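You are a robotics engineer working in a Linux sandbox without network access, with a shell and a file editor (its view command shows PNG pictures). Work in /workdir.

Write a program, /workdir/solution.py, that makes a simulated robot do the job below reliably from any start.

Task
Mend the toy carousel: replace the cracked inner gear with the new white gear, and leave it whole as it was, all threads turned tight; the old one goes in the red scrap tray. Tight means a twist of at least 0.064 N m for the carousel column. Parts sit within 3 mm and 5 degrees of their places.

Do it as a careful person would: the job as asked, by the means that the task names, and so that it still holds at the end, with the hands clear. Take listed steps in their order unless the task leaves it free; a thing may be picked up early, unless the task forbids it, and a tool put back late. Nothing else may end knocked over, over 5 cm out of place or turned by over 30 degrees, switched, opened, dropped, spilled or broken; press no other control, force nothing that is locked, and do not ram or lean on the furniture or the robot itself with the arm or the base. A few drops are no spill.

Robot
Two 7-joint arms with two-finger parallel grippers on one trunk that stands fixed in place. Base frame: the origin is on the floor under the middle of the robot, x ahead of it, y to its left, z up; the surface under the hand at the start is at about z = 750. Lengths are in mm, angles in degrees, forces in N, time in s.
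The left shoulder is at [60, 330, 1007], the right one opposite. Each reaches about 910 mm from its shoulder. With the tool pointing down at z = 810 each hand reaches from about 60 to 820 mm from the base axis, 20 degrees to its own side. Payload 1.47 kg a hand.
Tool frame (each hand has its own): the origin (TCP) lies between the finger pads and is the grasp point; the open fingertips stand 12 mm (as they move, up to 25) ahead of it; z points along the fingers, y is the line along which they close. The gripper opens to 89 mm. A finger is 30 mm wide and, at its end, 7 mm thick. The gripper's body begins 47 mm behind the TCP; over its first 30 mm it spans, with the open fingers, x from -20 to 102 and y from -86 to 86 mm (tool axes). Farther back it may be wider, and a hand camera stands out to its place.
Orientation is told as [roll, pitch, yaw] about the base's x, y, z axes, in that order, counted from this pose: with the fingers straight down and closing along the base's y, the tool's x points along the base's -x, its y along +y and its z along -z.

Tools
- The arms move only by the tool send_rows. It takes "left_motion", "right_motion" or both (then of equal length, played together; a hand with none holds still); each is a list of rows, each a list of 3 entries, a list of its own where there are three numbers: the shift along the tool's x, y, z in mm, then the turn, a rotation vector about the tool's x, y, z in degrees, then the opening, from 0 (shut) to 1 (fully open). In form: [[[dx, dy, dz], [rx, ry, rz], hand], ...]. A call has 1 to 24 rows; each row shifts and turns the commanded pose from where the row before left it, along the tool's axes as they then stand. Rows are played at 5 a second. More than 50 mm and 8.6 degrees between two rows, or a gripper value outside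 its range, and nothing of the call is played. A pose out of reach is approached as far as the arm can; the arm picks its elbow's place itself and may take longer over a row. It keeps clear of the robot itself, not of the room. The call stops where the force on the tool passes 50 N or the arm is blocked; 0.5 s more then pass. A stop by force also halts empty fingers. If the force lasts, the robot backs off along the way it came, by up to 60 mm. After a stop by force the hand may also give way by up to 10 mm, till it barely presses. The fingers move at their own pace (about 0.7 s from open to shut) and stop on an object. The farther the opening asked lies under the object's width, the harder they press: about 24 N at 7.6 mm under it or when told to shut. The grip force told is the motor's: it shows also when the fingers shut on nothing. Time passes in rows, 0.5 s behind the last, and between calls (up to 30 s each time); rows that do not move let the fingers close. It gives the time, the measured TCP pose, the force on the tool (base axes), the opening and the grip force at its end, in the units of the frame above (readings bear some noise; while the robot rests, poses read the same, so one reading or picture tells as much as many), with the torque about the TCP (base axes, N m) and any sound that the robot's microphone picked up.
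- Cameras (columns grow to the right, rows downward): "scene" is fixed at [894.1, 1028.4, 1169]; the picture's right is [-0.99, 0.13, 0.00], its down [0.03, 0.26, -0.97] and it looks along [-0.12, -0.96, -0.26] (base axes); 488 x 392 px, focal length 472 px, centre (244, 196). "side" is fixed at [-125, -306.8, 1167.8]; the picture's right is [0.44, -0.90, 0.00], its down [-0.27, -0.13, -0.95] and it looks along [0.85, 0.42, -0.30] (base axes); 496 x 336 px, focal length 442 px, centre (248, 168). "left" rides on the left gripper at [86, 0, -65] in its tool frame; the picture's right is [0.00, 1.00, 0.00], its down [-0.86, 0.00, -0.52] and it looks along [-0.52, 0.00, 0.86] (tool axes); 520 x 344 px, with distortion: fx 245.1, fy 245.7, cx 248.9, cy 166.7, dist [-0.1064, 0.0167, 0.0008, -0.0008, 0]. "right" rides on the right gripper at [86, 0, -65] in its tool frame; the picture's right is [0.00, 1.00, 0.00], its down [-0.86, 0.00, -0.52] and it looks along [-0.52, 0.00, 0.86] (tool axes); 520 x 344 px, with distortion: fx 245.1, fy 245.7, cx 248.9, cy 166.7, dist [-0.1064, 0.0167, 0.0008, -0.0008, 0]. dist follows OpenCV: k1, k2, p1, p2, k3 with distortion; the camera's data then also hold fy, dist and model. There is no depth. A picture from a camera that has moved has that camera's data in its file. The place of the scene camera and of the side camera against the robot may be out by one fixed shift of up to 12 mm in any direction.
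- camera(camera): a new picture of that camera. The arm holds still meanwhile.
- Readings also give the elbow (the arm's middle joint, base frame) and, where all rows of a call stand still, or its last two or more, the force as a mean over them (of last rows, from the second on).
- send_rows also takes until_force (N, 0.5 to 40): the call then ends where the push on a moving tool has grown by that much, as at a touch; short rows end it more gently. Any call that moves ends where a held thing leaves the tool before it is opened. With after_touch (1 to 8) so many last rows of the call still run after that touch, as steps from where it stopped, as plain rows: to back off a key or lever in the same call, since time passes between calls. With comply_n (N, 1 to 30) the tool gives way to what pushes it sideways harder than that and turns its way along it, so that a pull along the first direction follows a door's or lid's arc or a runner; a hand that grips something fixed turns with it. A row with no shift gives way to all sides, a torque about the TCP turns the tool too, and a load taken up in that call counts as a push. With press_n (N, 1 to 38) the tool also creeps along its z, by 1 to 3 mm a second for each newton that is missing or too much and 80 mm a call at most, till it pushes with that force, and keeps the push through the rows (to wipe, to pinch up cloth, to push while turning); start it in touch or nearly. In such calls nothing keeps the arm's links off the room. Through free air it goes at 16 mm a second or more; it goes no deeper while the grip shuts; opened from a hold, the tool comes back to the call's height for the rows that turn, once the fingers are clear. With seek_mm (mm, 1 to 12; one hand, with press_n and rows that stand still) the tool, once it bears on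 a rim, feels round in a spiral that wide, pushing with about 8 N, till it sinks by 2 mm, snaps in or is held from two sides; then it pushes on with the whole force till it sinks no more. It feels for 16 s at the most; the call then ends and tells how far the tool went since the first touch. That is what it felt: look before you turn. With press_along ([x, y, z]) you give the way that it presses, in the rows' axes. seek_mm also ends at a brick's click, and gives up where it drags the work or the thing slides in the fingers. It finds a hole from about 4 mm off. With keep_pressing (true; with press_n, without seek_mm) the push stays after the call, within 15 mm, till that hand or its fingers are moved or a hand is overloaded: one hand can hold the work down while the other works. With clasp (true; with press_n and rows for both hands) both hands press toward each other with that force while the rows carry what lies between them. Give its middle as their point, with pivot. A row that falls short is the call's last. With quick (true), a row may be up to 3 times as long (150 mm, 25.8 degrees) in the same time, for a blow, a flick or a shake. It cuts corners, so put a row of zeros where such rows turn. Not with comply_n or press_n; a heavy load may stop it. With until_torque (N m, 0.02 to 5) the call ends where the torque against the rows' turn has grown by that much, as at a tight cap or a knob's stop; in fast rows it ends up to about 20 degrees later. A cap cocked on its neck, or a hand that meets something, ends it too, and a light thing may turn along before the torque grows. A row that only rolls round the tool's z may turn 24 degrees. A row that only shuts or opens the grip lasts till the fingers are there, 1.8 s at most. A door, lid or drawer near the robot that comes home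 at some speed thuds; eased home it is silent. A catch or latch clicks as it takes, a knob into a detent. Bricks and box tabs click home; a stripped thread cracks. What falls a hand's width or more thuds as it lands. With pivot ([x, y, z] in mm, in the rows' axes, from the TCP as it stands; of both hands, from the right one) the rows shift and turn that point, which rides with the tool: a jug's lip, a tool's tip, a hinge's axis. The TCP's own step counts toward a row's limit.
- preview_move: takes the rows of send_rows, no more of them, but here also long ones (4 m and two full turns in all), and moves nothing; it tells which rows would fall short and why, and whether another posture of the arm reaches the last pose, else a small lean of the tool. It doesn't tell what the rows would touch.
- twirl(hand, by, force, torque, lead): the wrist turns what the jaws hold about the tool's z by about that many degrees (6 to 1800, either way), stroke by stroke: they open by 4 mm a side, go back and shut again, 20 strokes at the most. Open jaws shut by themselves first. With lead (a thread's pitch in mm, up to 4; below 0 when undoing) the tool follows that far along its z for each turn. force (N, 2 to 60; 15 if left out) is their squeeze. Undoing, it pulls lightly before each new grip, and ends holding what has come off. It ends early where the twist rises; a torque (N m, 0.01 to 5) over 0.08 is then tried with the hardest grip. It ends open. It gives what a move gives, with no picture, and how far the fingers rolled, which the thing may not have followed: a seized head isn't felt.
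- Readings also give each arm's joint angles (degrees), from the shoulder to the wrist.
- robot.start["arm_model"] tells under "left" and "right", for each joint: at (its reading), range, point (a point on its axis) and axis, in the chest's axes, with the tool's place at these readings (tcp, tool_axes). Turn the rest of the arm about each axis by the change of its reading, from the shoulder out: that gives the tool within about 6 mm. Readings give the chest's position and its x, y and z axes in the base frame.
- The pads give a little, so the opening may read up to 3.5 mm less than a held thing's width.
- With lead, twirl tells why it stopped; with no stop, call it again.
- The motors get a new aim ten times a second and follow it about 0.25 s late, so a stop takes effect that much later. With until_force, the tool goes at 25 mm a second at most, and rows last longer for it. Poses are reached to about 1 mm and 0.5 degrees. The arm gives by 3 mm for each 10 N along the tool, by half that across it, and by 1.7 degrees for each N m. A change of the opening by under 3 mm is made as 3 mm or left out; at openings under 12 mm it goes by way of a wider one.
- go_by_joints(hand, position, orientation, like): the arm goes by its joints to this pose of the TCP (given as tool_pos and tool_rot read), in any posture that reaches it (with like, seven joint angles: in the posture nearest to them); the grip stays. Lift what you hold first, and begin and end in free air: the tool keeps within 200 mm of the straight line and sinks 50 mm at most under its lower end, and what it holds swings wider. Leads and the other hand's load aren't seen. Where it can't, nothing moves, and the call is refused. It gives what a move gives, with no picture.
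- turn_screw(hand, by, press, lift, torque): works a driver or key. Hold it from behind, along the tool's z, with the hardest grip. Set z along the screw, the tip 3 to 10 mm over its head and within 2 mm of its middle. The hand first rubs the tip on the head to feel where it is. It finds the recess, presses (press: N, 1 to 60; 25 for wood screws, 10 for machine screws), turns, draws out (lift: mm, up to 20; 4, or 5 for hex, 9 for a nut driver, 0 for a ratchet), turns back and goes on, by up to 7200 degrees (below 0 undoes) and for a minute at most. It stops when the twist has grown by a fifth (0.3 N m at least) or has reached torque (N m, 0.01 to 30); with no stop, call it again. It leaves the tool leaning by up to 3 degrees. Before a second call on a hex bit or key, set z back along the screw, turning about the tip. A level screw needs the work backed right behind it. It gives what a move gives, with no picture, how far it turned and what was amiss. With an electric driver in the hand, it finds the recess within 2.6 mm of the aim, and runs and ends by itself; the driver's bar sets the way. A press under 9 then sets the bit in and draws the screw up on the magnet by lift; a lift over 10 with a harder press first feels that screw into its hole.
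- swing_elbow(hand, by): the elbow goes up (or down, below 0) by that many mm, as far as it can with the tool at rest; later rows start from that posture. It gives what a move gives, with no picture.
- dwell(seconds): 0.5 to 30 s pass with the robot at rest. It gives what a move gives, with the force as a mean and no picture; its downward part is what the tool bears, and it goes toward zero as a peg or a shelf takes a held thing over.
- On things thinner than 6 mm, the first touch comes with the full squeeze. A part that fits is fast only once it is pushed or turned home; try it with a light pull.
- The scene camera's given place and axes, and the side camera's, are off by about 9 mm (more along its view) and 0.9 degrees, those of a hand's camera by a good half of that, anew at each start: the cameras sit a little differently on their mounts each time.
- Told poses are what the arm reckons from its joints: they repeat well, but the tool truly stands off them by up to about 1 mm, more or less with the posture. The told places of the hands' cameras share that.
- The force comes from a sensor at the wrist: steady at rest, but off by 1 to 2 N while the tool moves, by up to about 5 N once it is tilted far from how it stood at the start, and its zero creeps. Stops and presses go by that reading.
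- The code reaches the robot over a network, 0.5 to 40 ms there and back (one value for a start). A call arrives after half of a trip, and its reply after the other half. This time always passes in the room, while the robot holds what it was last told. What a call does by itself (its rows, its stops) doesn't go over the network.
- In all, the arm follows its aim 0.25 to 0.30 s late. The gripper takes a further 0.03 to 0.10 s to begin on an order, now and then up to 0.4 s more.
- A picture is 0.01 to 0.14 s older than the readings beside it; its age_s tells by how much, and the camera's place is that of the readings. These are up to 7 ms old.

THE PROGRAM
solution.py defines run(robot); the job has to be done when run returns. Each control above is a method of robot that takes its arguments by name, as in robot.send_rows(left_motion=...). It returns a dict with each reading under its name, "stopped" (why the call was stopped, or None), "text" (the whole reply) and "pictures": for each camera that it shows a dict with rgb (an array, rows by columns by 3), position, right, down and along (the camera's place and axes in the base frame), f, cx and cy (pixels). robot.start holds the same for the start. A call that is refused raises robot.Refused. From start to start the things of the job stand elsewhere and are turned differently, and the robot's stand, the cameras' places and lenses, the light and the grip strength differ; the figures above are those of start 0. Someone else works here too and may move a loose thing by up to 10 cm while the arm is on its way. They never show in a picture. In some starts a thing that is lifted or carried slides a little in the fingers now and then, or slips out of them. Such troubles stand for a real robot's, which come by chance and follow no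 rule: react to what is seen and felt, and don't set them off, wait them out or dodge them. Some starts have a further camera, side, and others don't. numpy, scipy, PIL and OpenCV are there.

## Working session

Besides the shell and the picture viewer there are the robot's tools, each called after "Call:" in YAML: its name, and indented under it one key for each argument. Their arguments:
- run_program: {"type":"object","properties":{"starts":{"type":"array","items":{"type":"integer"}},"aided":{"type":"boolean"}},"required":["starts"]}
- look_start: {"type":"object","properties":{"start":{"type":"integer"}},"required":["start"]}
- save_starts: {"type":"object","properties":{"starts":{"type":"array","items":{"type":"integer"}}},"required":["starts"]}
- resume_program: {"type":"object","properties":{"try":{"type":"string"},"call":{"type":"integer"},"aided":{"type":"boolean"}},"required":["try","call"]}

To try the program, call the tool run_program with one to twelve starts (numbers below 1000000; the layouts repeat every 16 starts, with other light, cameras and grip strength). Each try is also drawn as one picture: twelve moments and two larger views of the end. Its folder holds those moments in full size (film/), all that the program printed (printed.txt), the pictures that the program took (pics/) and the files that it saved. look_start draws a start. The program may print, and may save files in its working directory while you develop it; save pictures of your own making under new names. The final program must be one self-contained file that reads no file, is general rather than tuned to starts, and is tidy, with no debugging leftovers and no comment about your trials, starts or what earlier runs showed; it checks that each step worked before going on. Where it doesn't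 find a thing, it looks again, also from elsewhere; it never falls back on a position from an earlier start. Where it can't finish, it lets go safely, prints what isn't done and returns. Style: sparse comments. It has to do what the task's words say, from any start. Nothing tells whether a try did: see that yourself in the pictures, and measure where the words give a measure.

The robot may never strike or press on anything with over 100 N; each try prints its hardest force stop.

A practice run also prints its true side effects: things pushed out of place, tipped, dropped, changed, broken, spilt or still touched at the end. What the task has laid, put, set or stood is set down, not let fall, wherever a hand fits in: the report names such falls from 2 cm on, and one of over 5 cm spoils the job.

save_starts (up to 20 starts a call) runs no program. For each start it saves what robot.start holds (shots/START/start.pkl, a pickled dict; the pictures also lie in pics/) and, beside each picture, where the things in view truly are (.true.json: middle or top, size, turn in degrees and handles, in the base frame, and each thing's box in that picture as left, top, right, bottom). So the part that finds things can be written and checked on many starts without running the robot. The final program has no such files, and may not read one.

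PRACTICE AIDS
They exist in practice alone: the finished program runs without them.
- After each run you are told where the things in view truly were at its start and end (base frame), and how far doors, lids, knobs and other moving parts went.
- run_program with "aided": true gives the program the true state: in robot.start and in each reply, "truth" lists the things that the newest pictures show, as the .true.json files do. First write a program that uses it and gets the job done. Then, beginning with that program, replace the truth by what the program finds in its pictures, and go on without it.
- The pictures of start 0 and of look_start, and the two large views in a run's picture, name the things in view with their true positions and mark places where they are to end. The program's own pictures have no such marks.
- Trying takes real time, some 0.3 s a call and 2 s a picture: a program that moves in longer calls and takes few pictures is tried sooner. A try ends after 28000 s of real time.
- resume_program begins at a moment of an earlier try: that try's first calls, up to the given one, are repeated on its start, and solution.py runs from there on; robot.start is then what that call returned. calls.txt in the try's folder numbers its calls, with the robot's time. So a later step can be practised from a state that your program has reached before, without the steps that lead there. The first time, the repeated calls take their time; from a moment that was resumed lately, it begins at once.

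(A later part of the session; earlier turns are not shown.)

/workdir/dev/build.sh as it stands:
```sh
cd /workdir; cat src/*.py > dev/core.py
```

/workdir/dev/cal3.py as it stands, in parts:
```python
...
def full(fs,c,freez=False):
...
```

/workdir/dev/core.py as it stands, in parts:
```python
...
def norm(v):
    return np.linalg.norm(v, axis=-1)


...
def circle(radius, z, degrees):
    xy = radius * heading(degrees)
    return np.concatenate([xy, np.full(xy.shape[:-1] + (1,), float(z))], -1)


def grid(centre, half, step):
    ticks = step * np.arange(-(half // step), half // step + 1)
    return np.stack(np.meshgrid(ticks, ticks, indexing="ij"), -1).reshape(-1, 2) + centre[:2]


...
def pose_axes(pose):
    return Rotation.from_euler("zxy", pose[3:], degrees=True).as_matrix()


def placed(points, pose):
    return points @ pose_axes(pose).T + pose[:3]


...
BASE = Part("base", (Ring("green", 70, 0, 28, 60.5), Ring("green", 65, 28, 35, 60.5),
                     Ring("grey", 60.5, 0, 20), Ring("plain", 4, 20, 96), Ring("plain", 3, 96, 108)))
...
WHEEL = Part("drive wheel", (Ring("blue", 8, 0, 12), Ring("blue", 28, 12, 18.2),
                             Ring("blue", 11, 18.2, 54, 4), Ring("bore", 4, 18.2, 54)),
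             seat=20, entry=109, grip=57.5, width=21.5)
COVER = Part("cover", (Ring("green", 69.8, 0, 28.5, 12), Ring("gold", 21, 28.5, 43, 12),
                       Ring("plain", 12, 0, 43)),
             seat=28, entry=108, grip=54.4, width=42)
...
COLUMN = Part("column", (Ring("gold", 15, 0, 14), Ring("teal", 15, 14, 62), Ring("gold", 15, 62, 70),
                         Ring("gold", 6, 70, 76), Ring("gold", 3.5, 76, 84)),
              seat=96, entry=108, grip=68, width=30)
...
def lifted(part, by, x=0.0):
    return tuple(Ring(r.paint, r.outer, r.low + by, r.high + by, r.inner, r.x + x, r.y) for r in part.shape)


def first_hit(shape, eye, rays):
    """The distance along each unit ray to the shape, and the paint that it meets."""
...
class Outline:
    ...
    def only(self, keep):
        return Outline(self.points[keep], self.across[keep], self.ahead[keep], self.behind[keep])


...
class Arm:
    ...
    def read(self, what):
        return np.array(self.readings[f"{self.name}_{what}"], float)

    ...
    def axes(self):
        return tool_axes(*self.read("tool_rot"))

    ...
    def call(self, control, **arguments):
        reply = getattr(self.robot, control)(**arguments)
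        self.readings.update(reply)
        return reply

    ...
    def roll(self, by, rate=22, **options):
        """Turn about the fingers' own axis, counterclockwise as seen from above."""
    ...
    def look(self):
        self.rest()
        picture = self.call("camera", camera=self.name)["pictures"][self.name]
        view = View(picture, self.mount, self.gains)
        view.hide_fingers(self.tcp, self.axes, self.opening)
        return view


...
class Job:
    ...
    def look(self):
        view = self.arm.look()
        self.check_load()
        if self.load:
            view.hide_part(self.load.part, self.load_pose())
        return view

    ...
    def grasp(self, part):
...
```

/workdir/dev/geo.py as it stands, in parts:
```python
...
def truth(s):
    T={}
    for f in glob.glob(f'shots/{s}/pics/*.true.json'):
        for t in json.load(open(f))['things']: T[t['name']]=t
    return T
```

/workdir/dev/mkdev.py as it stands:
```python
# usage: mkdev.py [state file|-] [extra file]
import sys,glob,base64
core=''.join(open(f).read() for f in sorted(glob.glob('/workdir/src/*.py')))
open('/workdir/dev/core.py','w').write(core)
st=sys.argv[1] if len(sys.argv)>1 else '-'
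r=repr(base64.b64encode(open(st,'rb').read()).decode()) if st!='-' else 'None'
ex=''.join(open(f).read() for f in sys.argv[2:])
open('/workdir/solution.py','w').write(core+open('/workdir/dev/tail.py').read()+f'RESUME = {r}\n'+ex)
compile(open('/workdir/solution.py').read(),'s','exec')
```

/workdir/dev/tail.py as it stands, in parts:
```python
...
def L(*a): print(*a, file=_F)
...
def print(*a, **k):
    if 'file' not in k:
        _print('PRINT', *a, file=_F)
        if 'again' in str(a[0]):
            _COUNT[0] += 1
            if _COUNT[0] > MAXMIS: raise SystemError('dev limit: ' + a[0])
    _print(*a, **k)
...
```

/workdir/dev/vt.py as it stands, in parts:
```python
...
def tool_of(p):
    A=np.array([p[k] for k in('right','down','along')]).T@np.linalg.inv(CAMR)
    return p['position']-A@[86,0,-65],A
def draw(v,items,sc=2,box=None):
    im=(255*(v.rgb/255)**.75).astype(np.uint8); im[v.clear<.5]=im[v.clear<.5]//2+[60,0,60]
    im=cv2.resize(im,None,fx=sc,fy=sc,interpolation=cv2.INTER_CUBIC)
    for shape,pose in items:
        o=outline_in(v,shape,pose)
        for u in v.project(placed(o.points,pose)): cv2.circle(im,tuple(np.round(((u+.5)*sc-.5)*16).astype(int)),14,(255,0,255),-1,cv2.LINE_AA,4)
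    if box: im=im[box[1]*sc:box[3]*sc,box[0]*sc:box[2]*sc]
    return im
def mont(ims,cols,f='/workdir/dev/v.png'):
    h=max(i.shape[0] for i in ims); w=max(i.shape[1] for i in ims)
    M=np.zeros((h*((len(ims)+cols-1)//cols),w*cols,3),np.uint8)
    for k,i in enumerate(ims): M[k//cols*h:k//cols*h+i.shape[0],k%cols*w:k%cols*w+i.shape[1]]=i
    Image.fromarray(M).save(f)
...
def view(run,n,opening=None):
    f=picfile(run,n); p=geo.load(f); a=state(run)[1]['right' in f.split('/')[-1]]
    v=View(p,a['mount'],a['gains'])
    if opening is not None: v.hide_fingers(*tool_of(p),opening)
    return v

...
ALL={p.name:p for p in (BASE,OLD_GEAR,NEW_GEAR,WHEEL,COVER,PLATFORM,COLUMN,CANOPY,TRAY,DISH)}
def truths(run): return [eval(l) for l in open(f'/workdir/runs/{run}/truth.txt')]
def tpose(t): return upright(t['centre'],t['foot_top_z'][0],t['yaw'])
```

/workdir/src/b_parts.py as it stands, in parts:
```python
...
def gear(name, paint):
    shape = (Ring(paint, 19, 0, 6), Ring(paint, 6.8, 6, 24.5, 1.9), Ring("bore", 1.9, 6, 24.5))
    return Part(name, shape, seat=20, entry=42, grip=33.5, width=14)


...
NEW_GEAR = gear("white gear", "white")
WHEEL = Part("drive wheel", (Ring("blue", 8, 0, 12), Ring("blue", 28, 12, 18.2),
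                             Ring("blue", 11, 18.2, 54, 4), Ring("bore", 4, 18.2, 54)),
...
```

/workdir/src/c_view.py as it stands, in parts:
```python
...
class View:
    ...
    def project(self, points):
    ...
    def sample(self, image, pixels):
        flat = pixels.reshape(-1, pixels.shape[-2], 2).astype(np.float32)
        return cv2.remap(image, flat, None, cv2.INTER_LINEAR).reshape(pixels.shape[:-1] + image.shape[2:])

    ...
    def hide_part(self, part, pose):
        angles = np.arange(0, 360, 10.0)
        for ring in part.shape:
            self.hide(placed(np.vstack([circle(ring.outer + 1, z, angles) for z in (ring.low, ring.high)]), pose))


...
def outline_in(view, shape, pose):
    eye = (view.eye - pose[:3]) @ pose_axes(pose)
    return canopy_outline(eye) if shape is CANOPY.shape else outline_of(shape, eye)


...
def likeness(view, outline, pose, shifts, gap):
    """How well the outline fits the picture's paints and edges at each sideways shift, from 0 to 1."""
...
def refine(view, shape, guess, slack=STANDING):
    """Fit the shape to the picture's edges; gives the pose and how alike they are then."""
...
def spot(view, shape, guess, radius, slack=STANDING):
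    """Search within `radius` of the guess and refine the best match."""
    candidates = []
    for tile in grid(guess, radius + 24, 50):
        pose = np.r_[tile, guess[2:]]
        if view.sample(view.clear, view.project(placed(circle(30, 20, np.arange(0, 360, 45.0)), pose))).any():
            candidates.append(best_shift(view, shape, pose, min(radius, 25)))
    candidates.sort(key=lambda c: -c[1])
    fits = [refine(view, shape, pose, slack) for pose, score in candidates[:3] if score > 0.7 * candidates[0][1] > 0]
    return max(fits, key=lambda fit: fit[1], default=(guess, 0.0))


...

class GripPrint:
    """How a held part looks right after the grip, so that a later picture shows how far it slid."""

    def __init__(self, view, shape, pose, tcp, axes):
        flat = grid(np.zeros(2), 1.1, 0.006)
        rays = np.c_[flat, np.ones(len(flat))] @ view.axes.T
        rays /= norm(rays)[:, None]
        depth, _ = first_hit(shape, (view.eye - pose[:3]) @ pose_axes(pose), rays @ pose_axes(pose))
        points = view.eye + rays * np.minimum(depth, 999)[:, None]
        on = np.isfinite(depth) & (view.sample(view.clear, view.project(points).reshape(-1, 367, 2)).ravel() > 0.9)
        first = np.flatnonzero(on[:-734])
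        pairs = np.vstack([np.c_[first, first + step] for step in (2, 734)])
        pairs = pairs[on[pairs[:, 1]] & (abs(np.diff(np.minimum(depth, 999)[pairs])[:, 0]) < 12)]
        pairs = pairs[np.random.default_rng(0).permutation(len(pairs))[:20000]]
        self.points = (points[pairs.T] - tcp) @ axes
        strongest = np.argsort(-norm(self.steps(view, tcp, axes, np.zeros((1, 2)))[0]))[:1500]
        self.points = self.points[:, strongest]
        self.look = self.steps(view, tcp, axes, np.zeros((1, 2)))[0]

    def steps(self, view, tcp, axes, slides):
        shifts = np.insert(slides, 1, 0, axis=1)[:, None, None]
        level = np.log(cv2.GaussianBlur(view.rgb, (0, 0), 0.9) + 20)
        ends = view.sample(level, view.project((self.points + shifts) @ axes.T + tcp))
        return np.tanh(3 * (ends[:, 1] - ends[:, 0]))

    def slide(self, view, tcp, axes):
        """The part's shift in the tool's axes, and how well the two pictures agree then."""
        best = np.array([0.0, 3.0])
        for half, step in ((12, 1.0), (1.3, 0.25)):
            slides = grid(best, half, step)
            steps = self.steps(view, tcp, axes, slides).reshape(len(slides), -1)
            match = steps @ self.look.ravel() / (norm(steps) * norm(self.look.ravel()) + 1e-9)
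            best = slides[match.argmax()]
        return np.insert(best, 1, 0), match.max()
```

View /workdir/dev/v.png

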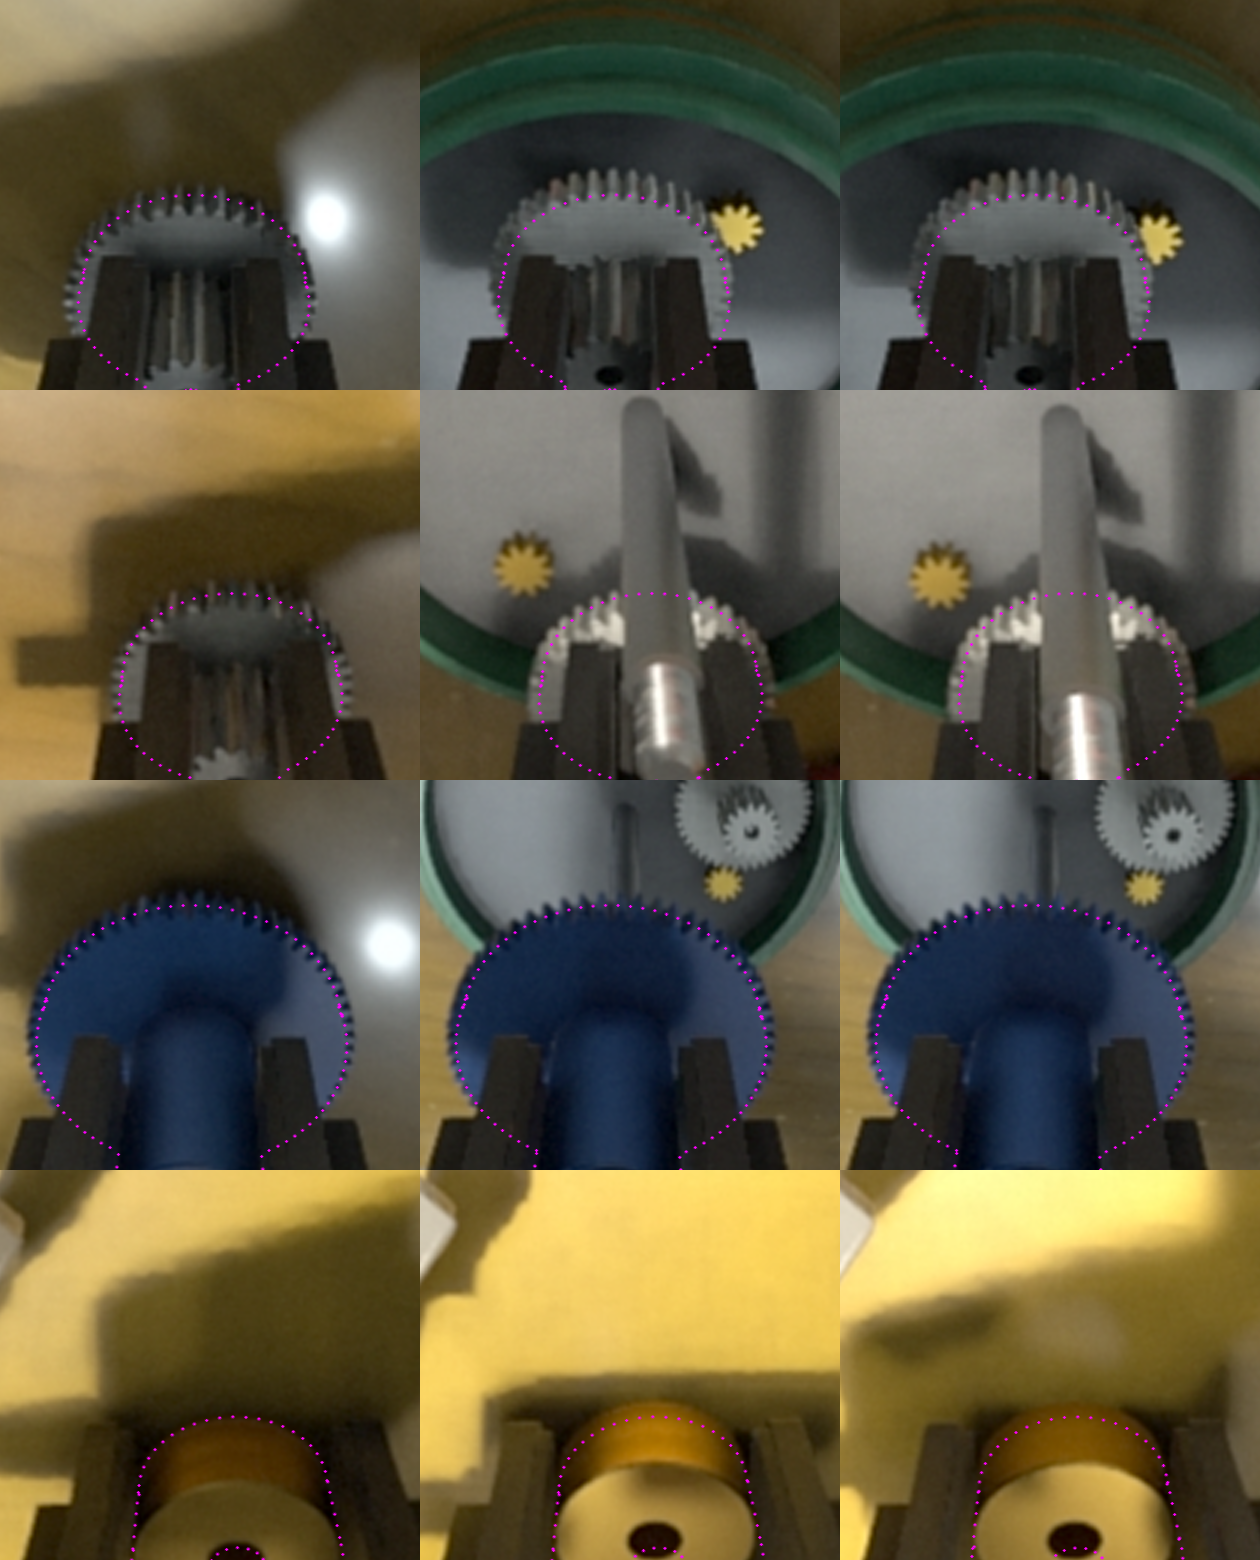

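```bash
cd /workdir; cat > dev/t7.py <<'EOF'
from vt import *
def zfit(v,part,p):
    o=outline_in(v,part.shape,p); zs=np.arange(-12,6.1,1.0)
    sc=[likeness(v,o,p+(0,0,z,0,0,0),np.zeros((1,2)),1.2)[0] for z in zs]
    q,s=refine(v,part.shape,p+(0,0,zs[np.argmax(sc)],0,0,0),np.diag([.1,.1,6,0,0,0])[:3])
    return p[2]-q[2],s
for run in sys.argv[1:]:
    ref=None
    for n,T,w,load in truths(run):
        if not load: ref=None; continue
        if load not in T: continue
        v=view(run,n,w); tcp,A=tool_of(v.picture); p=tpose(T[load]); rel=(p[:3]-tcp)@A; t=time.time(); part=ALL[load]
        if ref is None:
            ref=GripPrint(v,part.shape,p,tcp,A); rel0=rel; A0=A.T@pose_axes(p); z0,s=zfit(v,part,p); print(f'\n{run[-2:]} {load} #{n} z0 {z0:.1f} {s:.2f}',end=': '); continue
        sl=np.c_[np.zeros(81),np.arange(-6,14.1,.25)]; st=ref.steps(v,tcp,A,sl).reshape(81,-1); m=st@ref.look.ravel()/norm(st)/norm(ref.look.ravel())
        z,s=zfit(v,part,np.r_[tcp+A@rel0,Rotation.from_matrix(A@A0).as_euler('zxy',degrees=True)])
        print(f'({(rel-rel0)[2]:.1f}) {sl[m.argmax(),1]:.1f}/{m.max():.2f} {z-z0:.1f}/{s:.2f}',end=' | ')
EOF
sed -i 's/Ring(paint, 19, 0, 6)/Ring(paint, 19.4, 0, 6)/; s/Ring("blue", 28, 12, 18.2)/Ring("blue", 28.7, 12, 18.2)/' src/b_parts.py; sh dev/build.sh; python dev/t7.py 017_start1 017_start2
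```

```text
t1 canopy #46 z0 14.2 0.03: (-0.1) 0.0/0.97 -8.4/-0.05 | 
t1 column #71 z0 -0.4 0.31: 
t1 column #168 z0 0.3 0.58: 
t1 platform #187 z0 -0.7 0.42: (-1.0) 0.0/0.86 -0.0/0.42 | 
t1 cover #213 z0 0.3 0.45: (0.8) -0.2/0.65 0.0/0.44 | 
t1 drive wheel #239 z0 -2.9 0.20: (0.1) -0.2/0.62 3.8/0.51 | 
t1 cracked gear #271 z0 -1.0 0.35: (-0.4) 0.2/0.74 0.2/0.49 | (0.3) 5.5/0.41 -0.0/0.42 | 
t1 white gear #301 z0 -0.6 0.33: (-0.2) 0.0/0.79 -0.0/0.13 | (-0.1) 0.0/0.92 -0.0/0.27 | 
t1 white gear #333 z0 -0.6 0.39: (4.5) 4.0/0.51 5.0/0.14 | (5.4) 4.0/0.52 4.9/0.16 | (1.8) 1.2/0.74 1.7/0.32 | 
t1 white gear #381 z0 -0.2 0.41: (-0.5) 0.0/0.70 -0.3/0.14 | (0.1) 0.0/0.71 -0.1/0.19 | 
t1 drive wheel #416 z0 1.3 0.57: (0.0) 0.5/0.73 0.0/0.77 | (0.7) 0.5/0.73 -0.0/0.77 | 
t2 canopy #47 z0 12.2 -0.05: (0.1) 0.0/0.96 -0.2/-0.05 | 
t2 column #70 z0 0.2 0.44: 
t2 column #155 z0 1.7 0.57: 
t2 platform #174 z0 -0.3 0.45: (1.8) 0.5/0.61 2.1/0.53 | 
t2 cover #206 z0 0.8 0.52: (0.8) -0.2/0.74 -0.0/0.56 | 
t2 drive wheel #232 z0 1.3 0.39: (0.3) -0.2/0.61 -0.3/0.71 | 
t2 cracked gear #263 z0 1.9 0.04: (-0.6) 0.2/0.78 1.5/0.18 | (-0.4) -6.0/0.18 -1.0/0.42 | 
t2 white gear #288 z0 0.4 0.20: (0.1) 0.2/0.59 -1.7/0.35 | 
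t2 white gear #313 z0 0.6 0.36: (-2.7) -1.5/0.34 -2.5/0.14 | (-2.0) -1.5/0.34 -1.9/0.00 | 
t2 drive wheel #349 z0 1.9 0.70: (0.4) 0.0/0.76 -0.1/0.55 | (-0.2) 0.0/0.77 -0.2/0.56 | 
t2 cover #379 z0 0.7 0.54: (-0.5) -0.2/0.71 0.1/0.53 | (0.2) -0.2/0.76 0.0/0.44 | 
t2 platform #412 z0 0.6 0.55: 
t2 platform #430 z0 0.4 0.60: (5.1) 4.8/0.63 4.3/0.53 | (4.6) 4.2/0.73 4.3/0.55 | 
t2 platform #463 z0 0.3 0.49: (0.1) 0.0/0.74 0.0/0.51 | 
```

```bash
cd /workdir; python - <<'EOF'
p='src/c_view.py'; s=open(p).read()
a=s.index('class GripPrint')
s=s[:a]+'''class GripPrint:
    """How a held part looks right after the grip, so that a later picture shows how far it slid down."""

    def __init__(self, view, shape, pose, tcp, axes):
        flat = grid(np.zeros(2), 1.1, 0.006)
        side = round(np.sqrt(len(flat)))
        rays = np.c_[flat, np.ones(len(flat))] @ view.axes.T
        rays /= norm(rays)[:, None]
        depth = np.minimum(first_hit(shape, (view.eye - pose[:3]) @ pose_axes(pose), rays @ pose_axes(pose))[0], 999)
        points = view.eye + rays * depth[:, None]
        on = (depth < 999) & (view.sample(view.clear, view.project(points).reshape(side, side, 2)).ravel() > 0.9)
        first = np.flatnonzero(on[:-2 * side])
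        pairs = np.vstack([np.c_[first, first + step] for step in (2, 2 * side)])
        pairs = pairs[on[pairs[:, 1]] & (abs(np.diff(depth[pairs])[:, 0]) < 12)]
        pairs = pairs[::1 + len(pairs) // 20000]
        self.points = (points[pairs.T] - tcp) @ axes
        steps = self.steps(view, tcp, axes, np.zeros(1))[0]
        strongest = np.argsort(-norm(steps))[:1500]
        self.points, self.look = self.points[:, strongest], steps[strongest].ravel()

    def steps(self, view, tcp, axes, drops):
        points = self.points @ axes.T + tcp - np.outer(drops, (0, 0, 1))[:, None, None]
        ends = view.sample(np.log(cv2.GaussianBlur(view.rgb, (0, 0), 0.9) + 20), view.project(points))
        return np.tanh(3 * (ends[:, 1] - ends[:, 0]))

    def drop(self, view, tcp, axes):
        """How far the part hangs lower than at the grip, and how well the two pictures agree then."""
        drops = np.arange(-5, 12, 0.25)
        steps = self.steps(view, tcp, axes, drops).reshape(len(drops), -1)
        match = steps @ self.look / (norm(steps) * norm(self.look) + 1e-9)
        return drops[match.argmax()], match.max()


'''
s=s.replace('''        if view.sample(view.clear, view.project(placed(circle(30, 20, np.arange(0, 360, 45.0)), pose))).any():''','''        rim = circle(max(30, shape[0].outer), 20, np.arange(0, 360, 30.0))
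        if view.sample(view.clear, view.project(placed(rim, pose))).any():''')
open(p,'w').write(s)
EOF
sh dev/build.sh; grep -A3 "^#435\|^#46[5-9] pic" runs/017_start2/log.txt | grep spot; cat > /tmp/a.py <<'EOF'
import sys; sys.path.insert(0,'/workdir/dev')
from vt import *
ims=[]
for run,n,part in (('017_start2',435,COVER),('017_start2',385,BASE),('017_start1',275,BASE),('017_start1',421,BASE),('017_start1',258,BASE),('017_start1',232,WHEEL)):
    n,t,w,load=[t for t in truths(run) if t[0]>=n-1][0]
    v=view(run,n,w)
    if load: v.hide_part(ALL[load],tpose(t[load]))
    sh=part.shape+(lifted(BASE,-20) if part is WHEEL else ())
    p,s=spot(v,sh,tpose(t[part.name])-(0,0,1,0,0,0),24); print(n,p-tpose(t[part.name]),s)
    o=outline_in(v,sh,p); r=[]
    for pair in sorted(set(zip(o.ahead,o.behind))):
        k=(o.ahead==pair[0])&(o.behind==pair[1]); oo=o.only(k); c=v.sample(v.clear,v.project(placed(oo.points,p)))>.5
        if c.sum()>3: r.append(f'{pair[0]}/{pair[1]} {c.sum()}/{k.sum()} {likeness(v,oo.only(c),p,np.zeros((1,2)),1.3)[0]:.2f}')
    print('   ',*r,sep='; ')
    ims.append(draw(v,[(sh,p)],1))
mont(ims,3)
EOF
python /tmp/a.py
```

```text
     spot green r24 [654.7 101.3 776.7 18.8 0.0 0.0] score 0.18 0.1s
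     spot green r24 [654.7 101.5 776.7 18.8 0.0 0.0] score 0.14 0.1s
435 [-0.46 -0.7  -1.05  0.    0.    0.  ] 0.18544309
   ; /green 21/90 0.53
384 [-3.51 -2.97 -1.2   0.    0.    0.  ] 0.19378257
   ; /green 28/90 0.26; green/grey 38/90 0.08
274 [-0.25  1.37 -1.32  0.    0.    0.  ] 0.45559415
   ; /green 110/110 0.22; green/ 10/10 0.53; green/grey 82/82 0.71
421 [-0.46  0.41 -1.28  0.    0.    0.  ] 0.3658175
   ; /green 83/126 0.13; green/ 10/10 0.89; green/grey 82/103 0.50
261 [-0.89  1.37 -1.32  0.    0.    0.  ] 0.49969637
   ; /green 110/110 0.26; green/ 10/10 0.72; green/grey 85/85 0.69
233 [-1.14  0.87 -1.53  0.    0.    0.  ] 0.424387
   ; /green 107/107 0.22; blue/grey 5/5 0.87; green/ 10/10 0.91; green/blue 15/15 0.75; green/grey 81/81 0.45; grey/blue 83/83 0.58
```

View /workdir/dev/v.png

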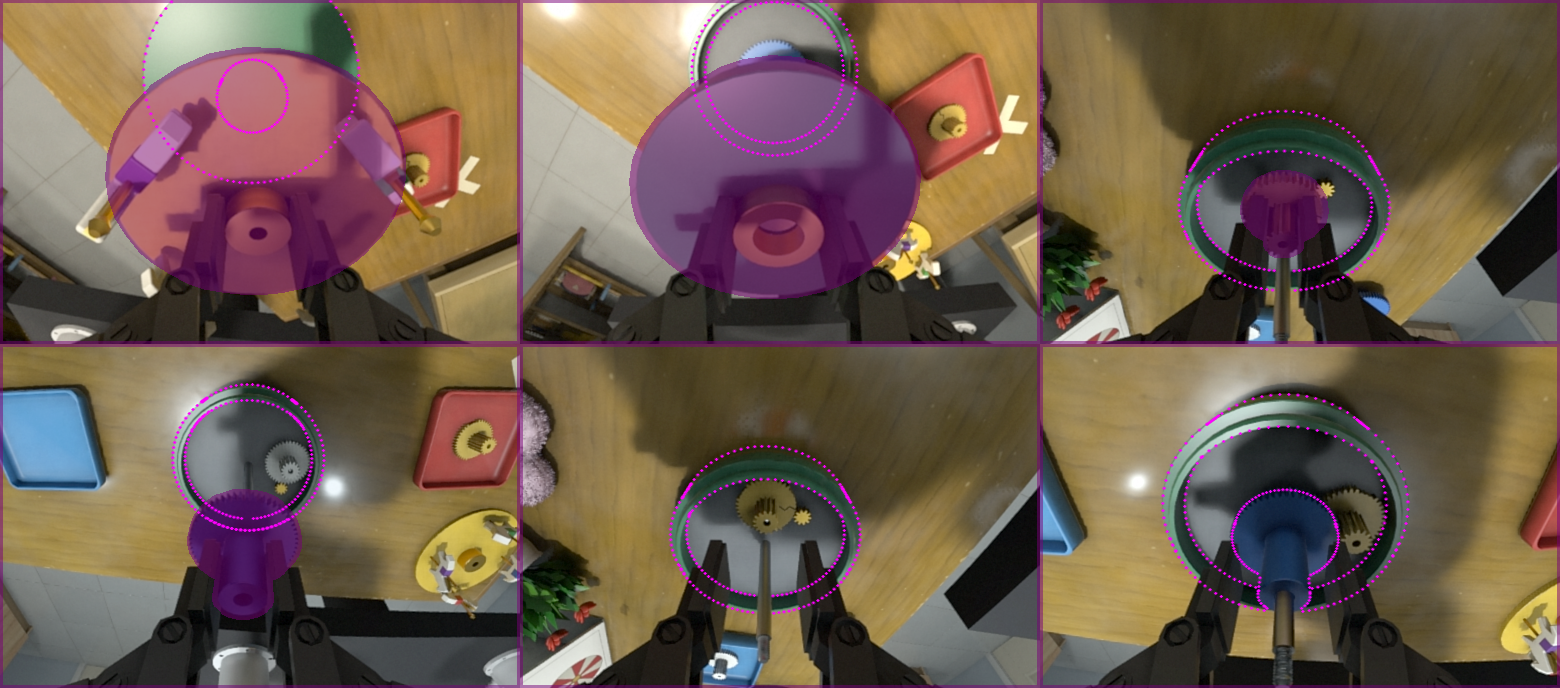

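```bash
cd /workdir; awk '/^> unscrew/{c=1} /^> set_down/{c=0} c' runs/017_start1/log.txt | grep -E "l10 |see col" | sed 's/ r\[[^]]*\]//; s/ true / /' | cut -c1-110 | head -34; cat > dev/x1.py <<'EOF'
def EXPERIMENT(robot):
    j = Job(robot); a = j.arm
    j.grasp(COLUMN)
    r = a.call('dwell', seconds=1); L(r['text']); L(list(r))
    def probe(by, rate=22, **k):
        a.roll(by, rate, **k); T = []
        for _ in range(3): T.append(a.call('dwell', seconds=0.5)['left_ft_torque'][2])
        L('PROBE yaw', round(float(a.read('tool_rot')[2]), 1), T, a.read('force'))
    for by in (2, 2, 2, 3, 5, 10, 20): probe(by)
    j.look()
    for by in (-14, -10, -5, -5, -3, -3, -3, -3, -3, -3, -3, -3, -4, -4): probe(by)
    j.look()
    for by in (-4, -4, -4): probe(by)
    j.look()
EOF
python dev/mkdev.py runs/017_start1/state_57.bin dev/x1.py
```

```text
   see column True [478.9 371.2 845.7 17.6] moved 1.4 ERR [-0.1 1.2] [479.0, 370.0, 888.0] yaw -72.0 tilt 0
#79 t93 l10  p[479.5 369.5 914.1] F[-0.9 -3.8 1.9] T[-0.090 0.240 -0.010] w29.7 f20.2  
#81 t97 l10  p[478.9 371.6 912.8] F[-0.2 -0.4 -0.4] T[0.060 -0.040 0.000] w47.7 f0.1  
   see column True [478.8 371.4 846.4 -122.4] moved 1.6 ERR [-0.2 1.4] [479.0, 370.0, 889.0] yaw 148.0 tilt 0
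#88 t104 l10  p[479.7 372.2 913.8] F[1.2 0.0 -0.6] T[0.050 0.020 0.010] w30.0 f20.1  
#90 t107 l10  p[478.7 371.5 913.8] F[0.1 -0.4 -0.3] T[0.060 0.010 0.010] w48.0 f0.1  
   see column True [479.2 374.3 846.9 97.6] moved 1.9 ERR [0.2 1.3] [479.0, 373.0, 890.0] yaw 8.0 tilt 0
#97 t114 l10  p[479.1 373.3 914.4] F[0.5 -2.6 1.8] T[0.010 0.000 -0.010] w30.0 f19.7  
#99 t118 l10  p[478.6 373.7 913.4] F[-0.2 -0.4 0.1] T[0.050 -0.030 0.010] w48.0 f0.0  
   see column True [479.2 374.5 847.7 -42.3] moved 1.7 ERR [0.2 0.5] [479.0, 374.0, 890.0] yaw -132.0 tilt 0
#106 t124 l10  p[479.8 372.7 914.4] F[1.6 -4.0 1.0] T[0.040 0.070 -0.020] w29.7 f19.9  
#108 t128 l10  p[478.9 374.9 913.6] F[-0.2 -0.4 0.1] T[0.040 -0.030 0.000] w48.0 f0.0  
   see column True [479.4 374.5 848.3 177.9] moved 1.7 ERR [0.4 0.5] [479.0, 374.0, 891.0] yaw 89.0 tilt 0
#115 t135 l10  p[479.6 372.8 914.1] F[0.9 -4.0 0.7] T[0.040 0.000 -0.010] w29.7 f19.9  
   see column True [479.5 374.8 848.8 38.4] moved 1.7 ERR [0.5 0.8] [479.0, 374.0, 892.0] yaw -51.0 tilt 0
#124 t146 l10  p[479.7 373.0 913.7] F[1.5 -2.6 0.0] T[0.040 0.060 -0.010] w29.7 f19.9  
#126 t150 l10  p[478.8 374.0 913.4] F[-0.1 -0.4 -0.4] T[0.040 -0.020 0.000] w47.7 f0.1  
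   see column True [479.2 374.8 849.5 -101.2] moved 2.5 ERR [-0.8 0.8] [480.0, 374.0, 892.0] yaw 170.0 tilt 0
#133 t156 l10  p[479.6 373.5 913.8] F[-0.2 -3.6 0.8] T[-0.030 -0.060 -0.010] w30.0 f20.3  
#135 t160 l10  p[479.4 374.6 913.7] F[0.2 -0.3 0.0] T[0.040 0.040 0.010] w48.0 f0.1  
   see column True [479.0 374.9 850.1 119.2] moved 2.0 ERR [-0.0 0.9] [479.0, 374.0, 892.0] yaw 30.0 tilt 0
#142 t167 l10  p[479.1 373.9 913.8] F[1.3 -2.1 0.6] T[-0.120 -0.120 0.000] w30.0 f20.1  
   see column True [479.0 375.0 850.0 -20.6] moved 2.2 ERR [0.0 1.0] [479.0, 374.0, 892.0] yaw -110.0 tilt 0
#151 t178 l10  p[479.9 373.8 913.4] F[1.0 -2.7 -0.6] T[0.030 0.040 0.000] w29.7 f20.4  
   see column True [479.0 374.7 850.0 -160.6] moved 1.6 ERR [-0.0 0.7] [479.0, 374.0, 892.0] yaw 109.0 tilt 0
```

Call:
resume_program:
  try: "017_start1"
  call: 57
  aided: true

```text
start 1: the program ran to its end; ended at 179 s after 116 calls; force stops 0; side effects: carousel column is still touched; picture: runs/018_start1/film.png
truly, at the start (base frame, mm): carousel base middle [479.0, 370.0, 804.0], turned -72.0 degrees; white gear middle [476.0, 582.0, 766.0], turned -85.0 degrees; carousel cover middle [479.0, 370.0, 799.0], turned -72.0 degrees; horse platform middle [479.0, 370.0, 855.0], turned -72.0 degrees; striped canopy middle [479.0, 370.0, 941.0], turned -72.0 degrees; carousel column middle [479.0, 370.0, 888.0], turned -72.0 degrees; scrap tray top [532.0, 147.0, 754.0], turned -79.0 degrees; red scrap tray middle [532.0, 147.0, 759.0], turned -79.0 degrees; blue spares dish middle [476.0, 582.0, 759.0], turned -85.0 degrees
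truly, at the end (base frame, mm): carousel base middle [478.0, 371.0, 804.0], turned -76.0 degrees; white gear middle [476.0, 582.0, 766.0], turned -85.0 degrees; carousel cover middle [478.0, 371.0, 799.0], turned -76.0 degrees; horse platform middle [478.0, 371.0, 855.0], turned -76.0 degrees; striped canopy middle [703.0, 195.0, 782.0], turned -90.0 degrees; carousel column middle [478.0, 371.0, 888.0], turned -76.0 degrees; scrap tray top [532.0, 147.0, 754.0], turned -79.0 degrees; plush flower middle [692.0, 351.0, 768.0]; blue spares dish middle [476.0, 582.0, 759.0], turned -85.0 degrees; artificial plant middle [683.0, 484.0, 781.0], turned -129.0 degrees; red scrap tray middle [532.0, 147.0, 759.0], turned -79.0 degrees; striped plush pig middle [784.0, 349.0, 776.0]; remote control middle [841.0, 329.0, 761.0], turned -136.0 degrees; plush puppy middle [840.0, 481.0, 768.0]; radio car middle [840.0, 153.0, 777.0], turned 72.0 degrees
truly, parts that move: drive stick turns from 0 (shut) to 25 (open) degrees: -0 at the start, -0 to -0 on the way, -0 at the end; rear wheels turns from 0 (shut) to 360 (open) degrees: 0 at the start, 0 to 0 on the way, 0 at the end; front wheels turns from 0 (shut) to 360 (open) degrees: 0 at the start, 0 to 0 on the way, 0 at the end
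```

```bash
cd /workdir; awk '/dwell/{c=1} c' runs/018_start1/log.txt | grep -v "^#" | cut -c1-400 | head -60; python - <<'EOF'
for l in open('/workdir/runs/018_start1/truth.txt'):
    n,T,w,ld=eval(l); print(n,w,{k:v['yaw'] for k,v in T.items() if k in('base','column','platform')})
EOF
```

```text
time_s: 86.7
left_tool_pos: [478.2, 370.2, 912.8]
left_tool_rot: [0.1, 0.1, -174.3]
left_force: [0.4, -0.5, -0.4]
left_mean force: [0.36, -0.48, -0.45]
left_ft_torque: [0.01, 0.01, 0.0]
left_grip_width: 29.7
left_finger_force: 19.9
left_joint angles: [-8.8, -5.6, 3.3, 132.6, 0.5, 52.9, -0.1]
left_elbow: [84.0, 330.9, 1303.8]
right_tool_pos: [319.3, -480.3, 1119.5]
right_tool_rot: [0.1, -0.3, 150.1]
right_force: [0.0, 0.3, 0.2]
right_mean force: [0.1, 0.31, 0.26]
right_ft_torque: [-0.04, 0.0, -0.02]
right_grip_width: 88.8
right_finger_force: 0.0
right_joint angles: [-10.3, -34.2, -13.0, 121.6, -7.3, 92.3, 8.5]
right_elbow: [-63.0, -319.8, 1278.1]
chest position: [0.1, 0.0, 1007.0]
chest axes: [[1.0, 0.0, 0.0], [0.0, 1.0, 0.0], [0.0, 0.0, 1.0]]
head pan, tilt: [23.3, 48.0]
['stopped', 'text', 'time_s', 'left_tool_pos', 'left_tool_rot', 'left_force', 'left_mean force', 'left_ft_torque', 'left_grip_width', 'left_finger_force', 'left_joint angles', 'left_elbow', 'right_tool_pos', 'right_tool_rot', 'right_force', 'right_mean force', 'right_ft_torque', 'right_grip_width', 'right_finger_force', 'right_joint angles', 'right_elbow', 'chest position', 'chest axes', 'head pan
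PROBE yaw -172.5 [-0.09, -0.08, -0.06] [ 0.3 -0.6  0. ]
PROBE yaw -170.4 [-0.08, -0.03, -0.01] [ 0.  -0.2 -0.2]
PROBE yaw -168.3 [-0.06, -0.04, -0.01] [0.2 0.2 0. ]
PROBE yaw -165.2 [-0.09, -0.05, -0.03] [-0.4 -0.3 -0.3]
PROBE yaw -160.4 [-0.03, -0.02, -0.02] [-0.4 -0.1 -0.3]
PROBE yaw -150.5 [0.01, 0.01, 0.01] [-0.1 -0.4 -0.1]
PROBE yaw -130.2 [0.01, 0.02, 0.01] [ 1.3 -2.3 -0.3]
   INHAND column true-model(tool) [0.2 0.5 -1.3] tilt 0 model lean 0.1
PROBE yaw -144.4 [0.0, -0.01, -0.01] [-0.1 -0.1  0.1]
PROBE yaw -154.2 [0.01, 0.01, 0.01] [ 0.   0.1 -0.2]
PROBE yaw -159.3 [0.04, 0.03, 0.03] [-0.2  0.  -0.1]
PROBE yaw -164.2 [0.04, 0.03, 0.03] [-0.3 -0.4 -0.4]
PROBE yaw -167.3 [0.04, 0.03, 0.02] [ 0.   0.4 -0.4]
PROBE yaw -170.1 [0.07, 0.04, 0.04] [ 0.1  0.  -0.3]
PROBE yaw -173.1 [0.05, 0.04, 0.04] [-0.1 -0.5 -0.4]
PROBE yaw -175.9 [0.37, 0.29, 0.31] [ 0.1 -0.6 -0.2]
PROBE yaw -178.7 [0.35, 0.37, 0.28] [ 0.1  0.  -0.3]
PROBE yaw 178.1 [0.29, 0.26, 0.25] [0.1 0.  0. ]
PROBE yaw 175.2 [0.3, 0.22, 0.24] [-0.2 -0.3  0.1]
PROBE yaw 171.9 [0.26, 0.21, 0.21] [-0.3 -0.3 -0.3]
PROBE yaw 167.9 [0.2, 0.18, 0.18] [-0.2  0.1  0.1]
PROBE yaw 164.1 [0.18, 0.2, 0.17] [-0.1 -0.5 -0.3]
   INHAND column true-model(tool) [0.8 0.1 -0.4] tilt 0 model lean 0.1
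PROBE yaw 160.4 [0.31, 0.26, 0.29] [-0.1 -0.4 -0.4]
PROBE yaw 156.3 [0.31, 0.28, 0.23] [-0.5 -0.1  0.3]
PROBE yaw 152.2 [0.33, 0.3, 0.27] [-0.4 -0.8  0. ]
   INHAND column true-model(tool) [-0.3 -0.4 -0.5] tilt 0 model lean 0.1
61 None {'column': -72.0, 'platform': -72.0, 'base': -72.0}
65 None {'column': -72.0, 'platform': -72.0, 'base': -72.0}
70 None {'column': -72.0, 'platform': -72.0, 'base': -72.0}
101 None {'column': -29.0, 'platform': -72.0, 'base': -72.0}
159 None {'column': -74.0, 'platform': -74.0, 'base': -74.0}
173 None {'column': -76.0, 'platform': -76.0, 'base': -76.0}
```

```bash
cd /workdir; grep -i -c "crack" runs/018_start1/calls.txt; python - <<'EOF'
import pickle
st=pickle.load(open('shots/1/start.pkl','rb')); print(st['arm_model']['left']['range']); print([k for k in st])
EOF
python - <<'EOF'
s=open('/workdir/dev/vt.py').read()
s=s.replace('''def truths(run): return [eval(l) for l in open(f'/workdir/runs/{run}/truth.txt')]''','''def truths(run):
    W={}; w=88.7
    for l in open(f'/workdir/runs/{run}/log.txt'):
        m=re.match(r'#(\\d+) .* w([\\d.]+) f',l)
        if m: w=float(m[2])
        m=re.match(r'#(\\d+) pic',l)
        if m: W[int(m[1])]=w
    return [(t[0],t[1],W[t[0]],t[3]) for t in map(eval,open(f'/workdir/runs/{run}/truth.txt'))]''')
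open('/workdir/dev/vt.py','w').write(s)
EOF
cat > dev/t8.py <<'EOF'
from vt import *
# colour statistics of each paint at the true poses
import collections
S=collections.defaultdict(list)
for run in sys.argv[1:]:
    for n,T,w,load in truths(run)[8::2]:
        v=view(run,n,w); flat=grid(np.zeros(2),1.0,0.02); rays=np.c_[flat,np.ones(len(flat))]@v.axes.T; rays/=norm(rays)[:,None]
        best=np.full(len(rays),np.inf); P=np.full(len(rays),'',object)
        for name,t in T.items():
            if 'tray' in name or 'dish' in name: continue
            p=tpose(t); d,pa=first_hit(ALL[name].shape,(v.eye-p[:3]),rays); k=d<best; best[k]=d[k]; P[k]=[name[:6]+':'+x for x in pa[k]]
        px=v.project(v.eye+rays*100); ok=v.sample(v.clear,px)>.9; side=int(np.sqrt(len(flat))+.5)
        for key in set(P):
            m=ndimage.binary_erosion((P==key).reshape(side,side)).ravel()&ok
            if m.sum(): u=np.round(px[m]).astype(int); S[key].append(np.c_[v.hue[u[:,1],u[:,0]],v.saturation[u[:,1],u[:,0]],v.value[u[:,1],u[:,0]]])
for k in sorted(S):
    a=np.vstack(S[k]); q=np.percentile(a,[5,20,50,80,95],axis=0)
    if 'plain' not in k: print(f'{k:14}',len(a),'h',q[:,0].round(),'s',q[:,1].round(2),'v',q[:,2].round())
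EOF
python dev/t8.py 017_start1 017_start2
```

```text
0
[[-175.0, 175.0], [-116.0, 118.0], [-175.0, 175.0], [-3.0, 181.0], [-175.0, 175.0], [-95.0, 178.0], [-175.0, 175.0]]
['stopped', 'text', 'time_s', 'left_tool_pos', 'left_tool_rot', 'left_force', 'left_ft_torque', 'left_grip_width', 'left_finger_force', 'left_joint angles', 'left_elbow', 'right_tool_pos', 'right_tool_rot', 'right_force', 'right_ft_torque', 'right_grip_width', 'right_finger_force', 'right_joint angles', 'right_elbow', 'chest position', 'chest axes', 'head pan, tilt', 'pictures', 'arm_model']
               296838 h [ 32.  36.  38.  47. 207.] s [0.03 0.18 0.53 0.62 0.67] v [ 39.  64. 132. 162. 198.]
base:green     7774 h [ 40.  92. 135. 143. 147.] s [0.15 0.29 0.4  0.5  0.71] v [ 19.  31.  48. 109. 152.]
base:grey      10305 h [ 43. 158. 197. 216. 246.] s [0.   0.01 0.02 0.03 0.08] v [ 25.  42. 101. 121. 135.]
column:gold    2598 h [31. 36. 39. 41. 42.] s [0.68 0.71 0.77 0.83 0.9 ] v [ 34.  43.  67. 100. 121.]
column:teal    2219 h [ 94. 153. 181. 187. 189.] s [0.18 0.27 0.38 0.5  0.57] v [ 44.  50.  58.  73. 126.]
cover:gold     825 h [39. 41. 42. 87. 96.] s [0.54 0.66 0.69 0.74 0.78] v [ 11.  28.  64. 147. 226.]
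cover:green    15431 h [ 81. 136. 140. 143. 145.] s [0.13 0.22 0.34 0.44 0.51] v [ 31.  45. 125. 157. 195.]
cracke:tan     664 h [33. 39. 41. 43. 44.] s [0.4  0.5  0.6  0.67 0.77] v [ 11.  28.  70. 156. 221.]
drive :blue    3132 h [216. 217. 219. 221. 223.] s [0.39 0.49 0.61 0.68 0.72] v [ 24.  37.  54.  83. 177.]
drive :bore    6 h [219. 222. 225. 228. 230.] s [0.34 0.35 0.45 0.49 0.56] v [3. 4. 5. 7. 8.]
platfo:bore    7 h [13. 14. 15. 20. 22.] s [0.67 0.69 0.72 0.74 0.78] v [13. 14. 16. 17. 22.]
platfo:gold    1265 h [33. 36. 40. 41. 42.] s [0.67 0.68 0.74 0.9  0.94] v [ 48.  60.  85. 141. 188.]
platfo:yellow  35563 h [39. 42. 44. 45. 62.] s [0.12 0.49 0.64 0.71 0.73] v [ 60.  88. 112. 238. 249.]
white :white   1461 h [ 35.  44.  64.  99. 201.] s [0.03 0.04 0.05 0.09 0.21] v [ 21.  37.  70. 115. 256.]
```

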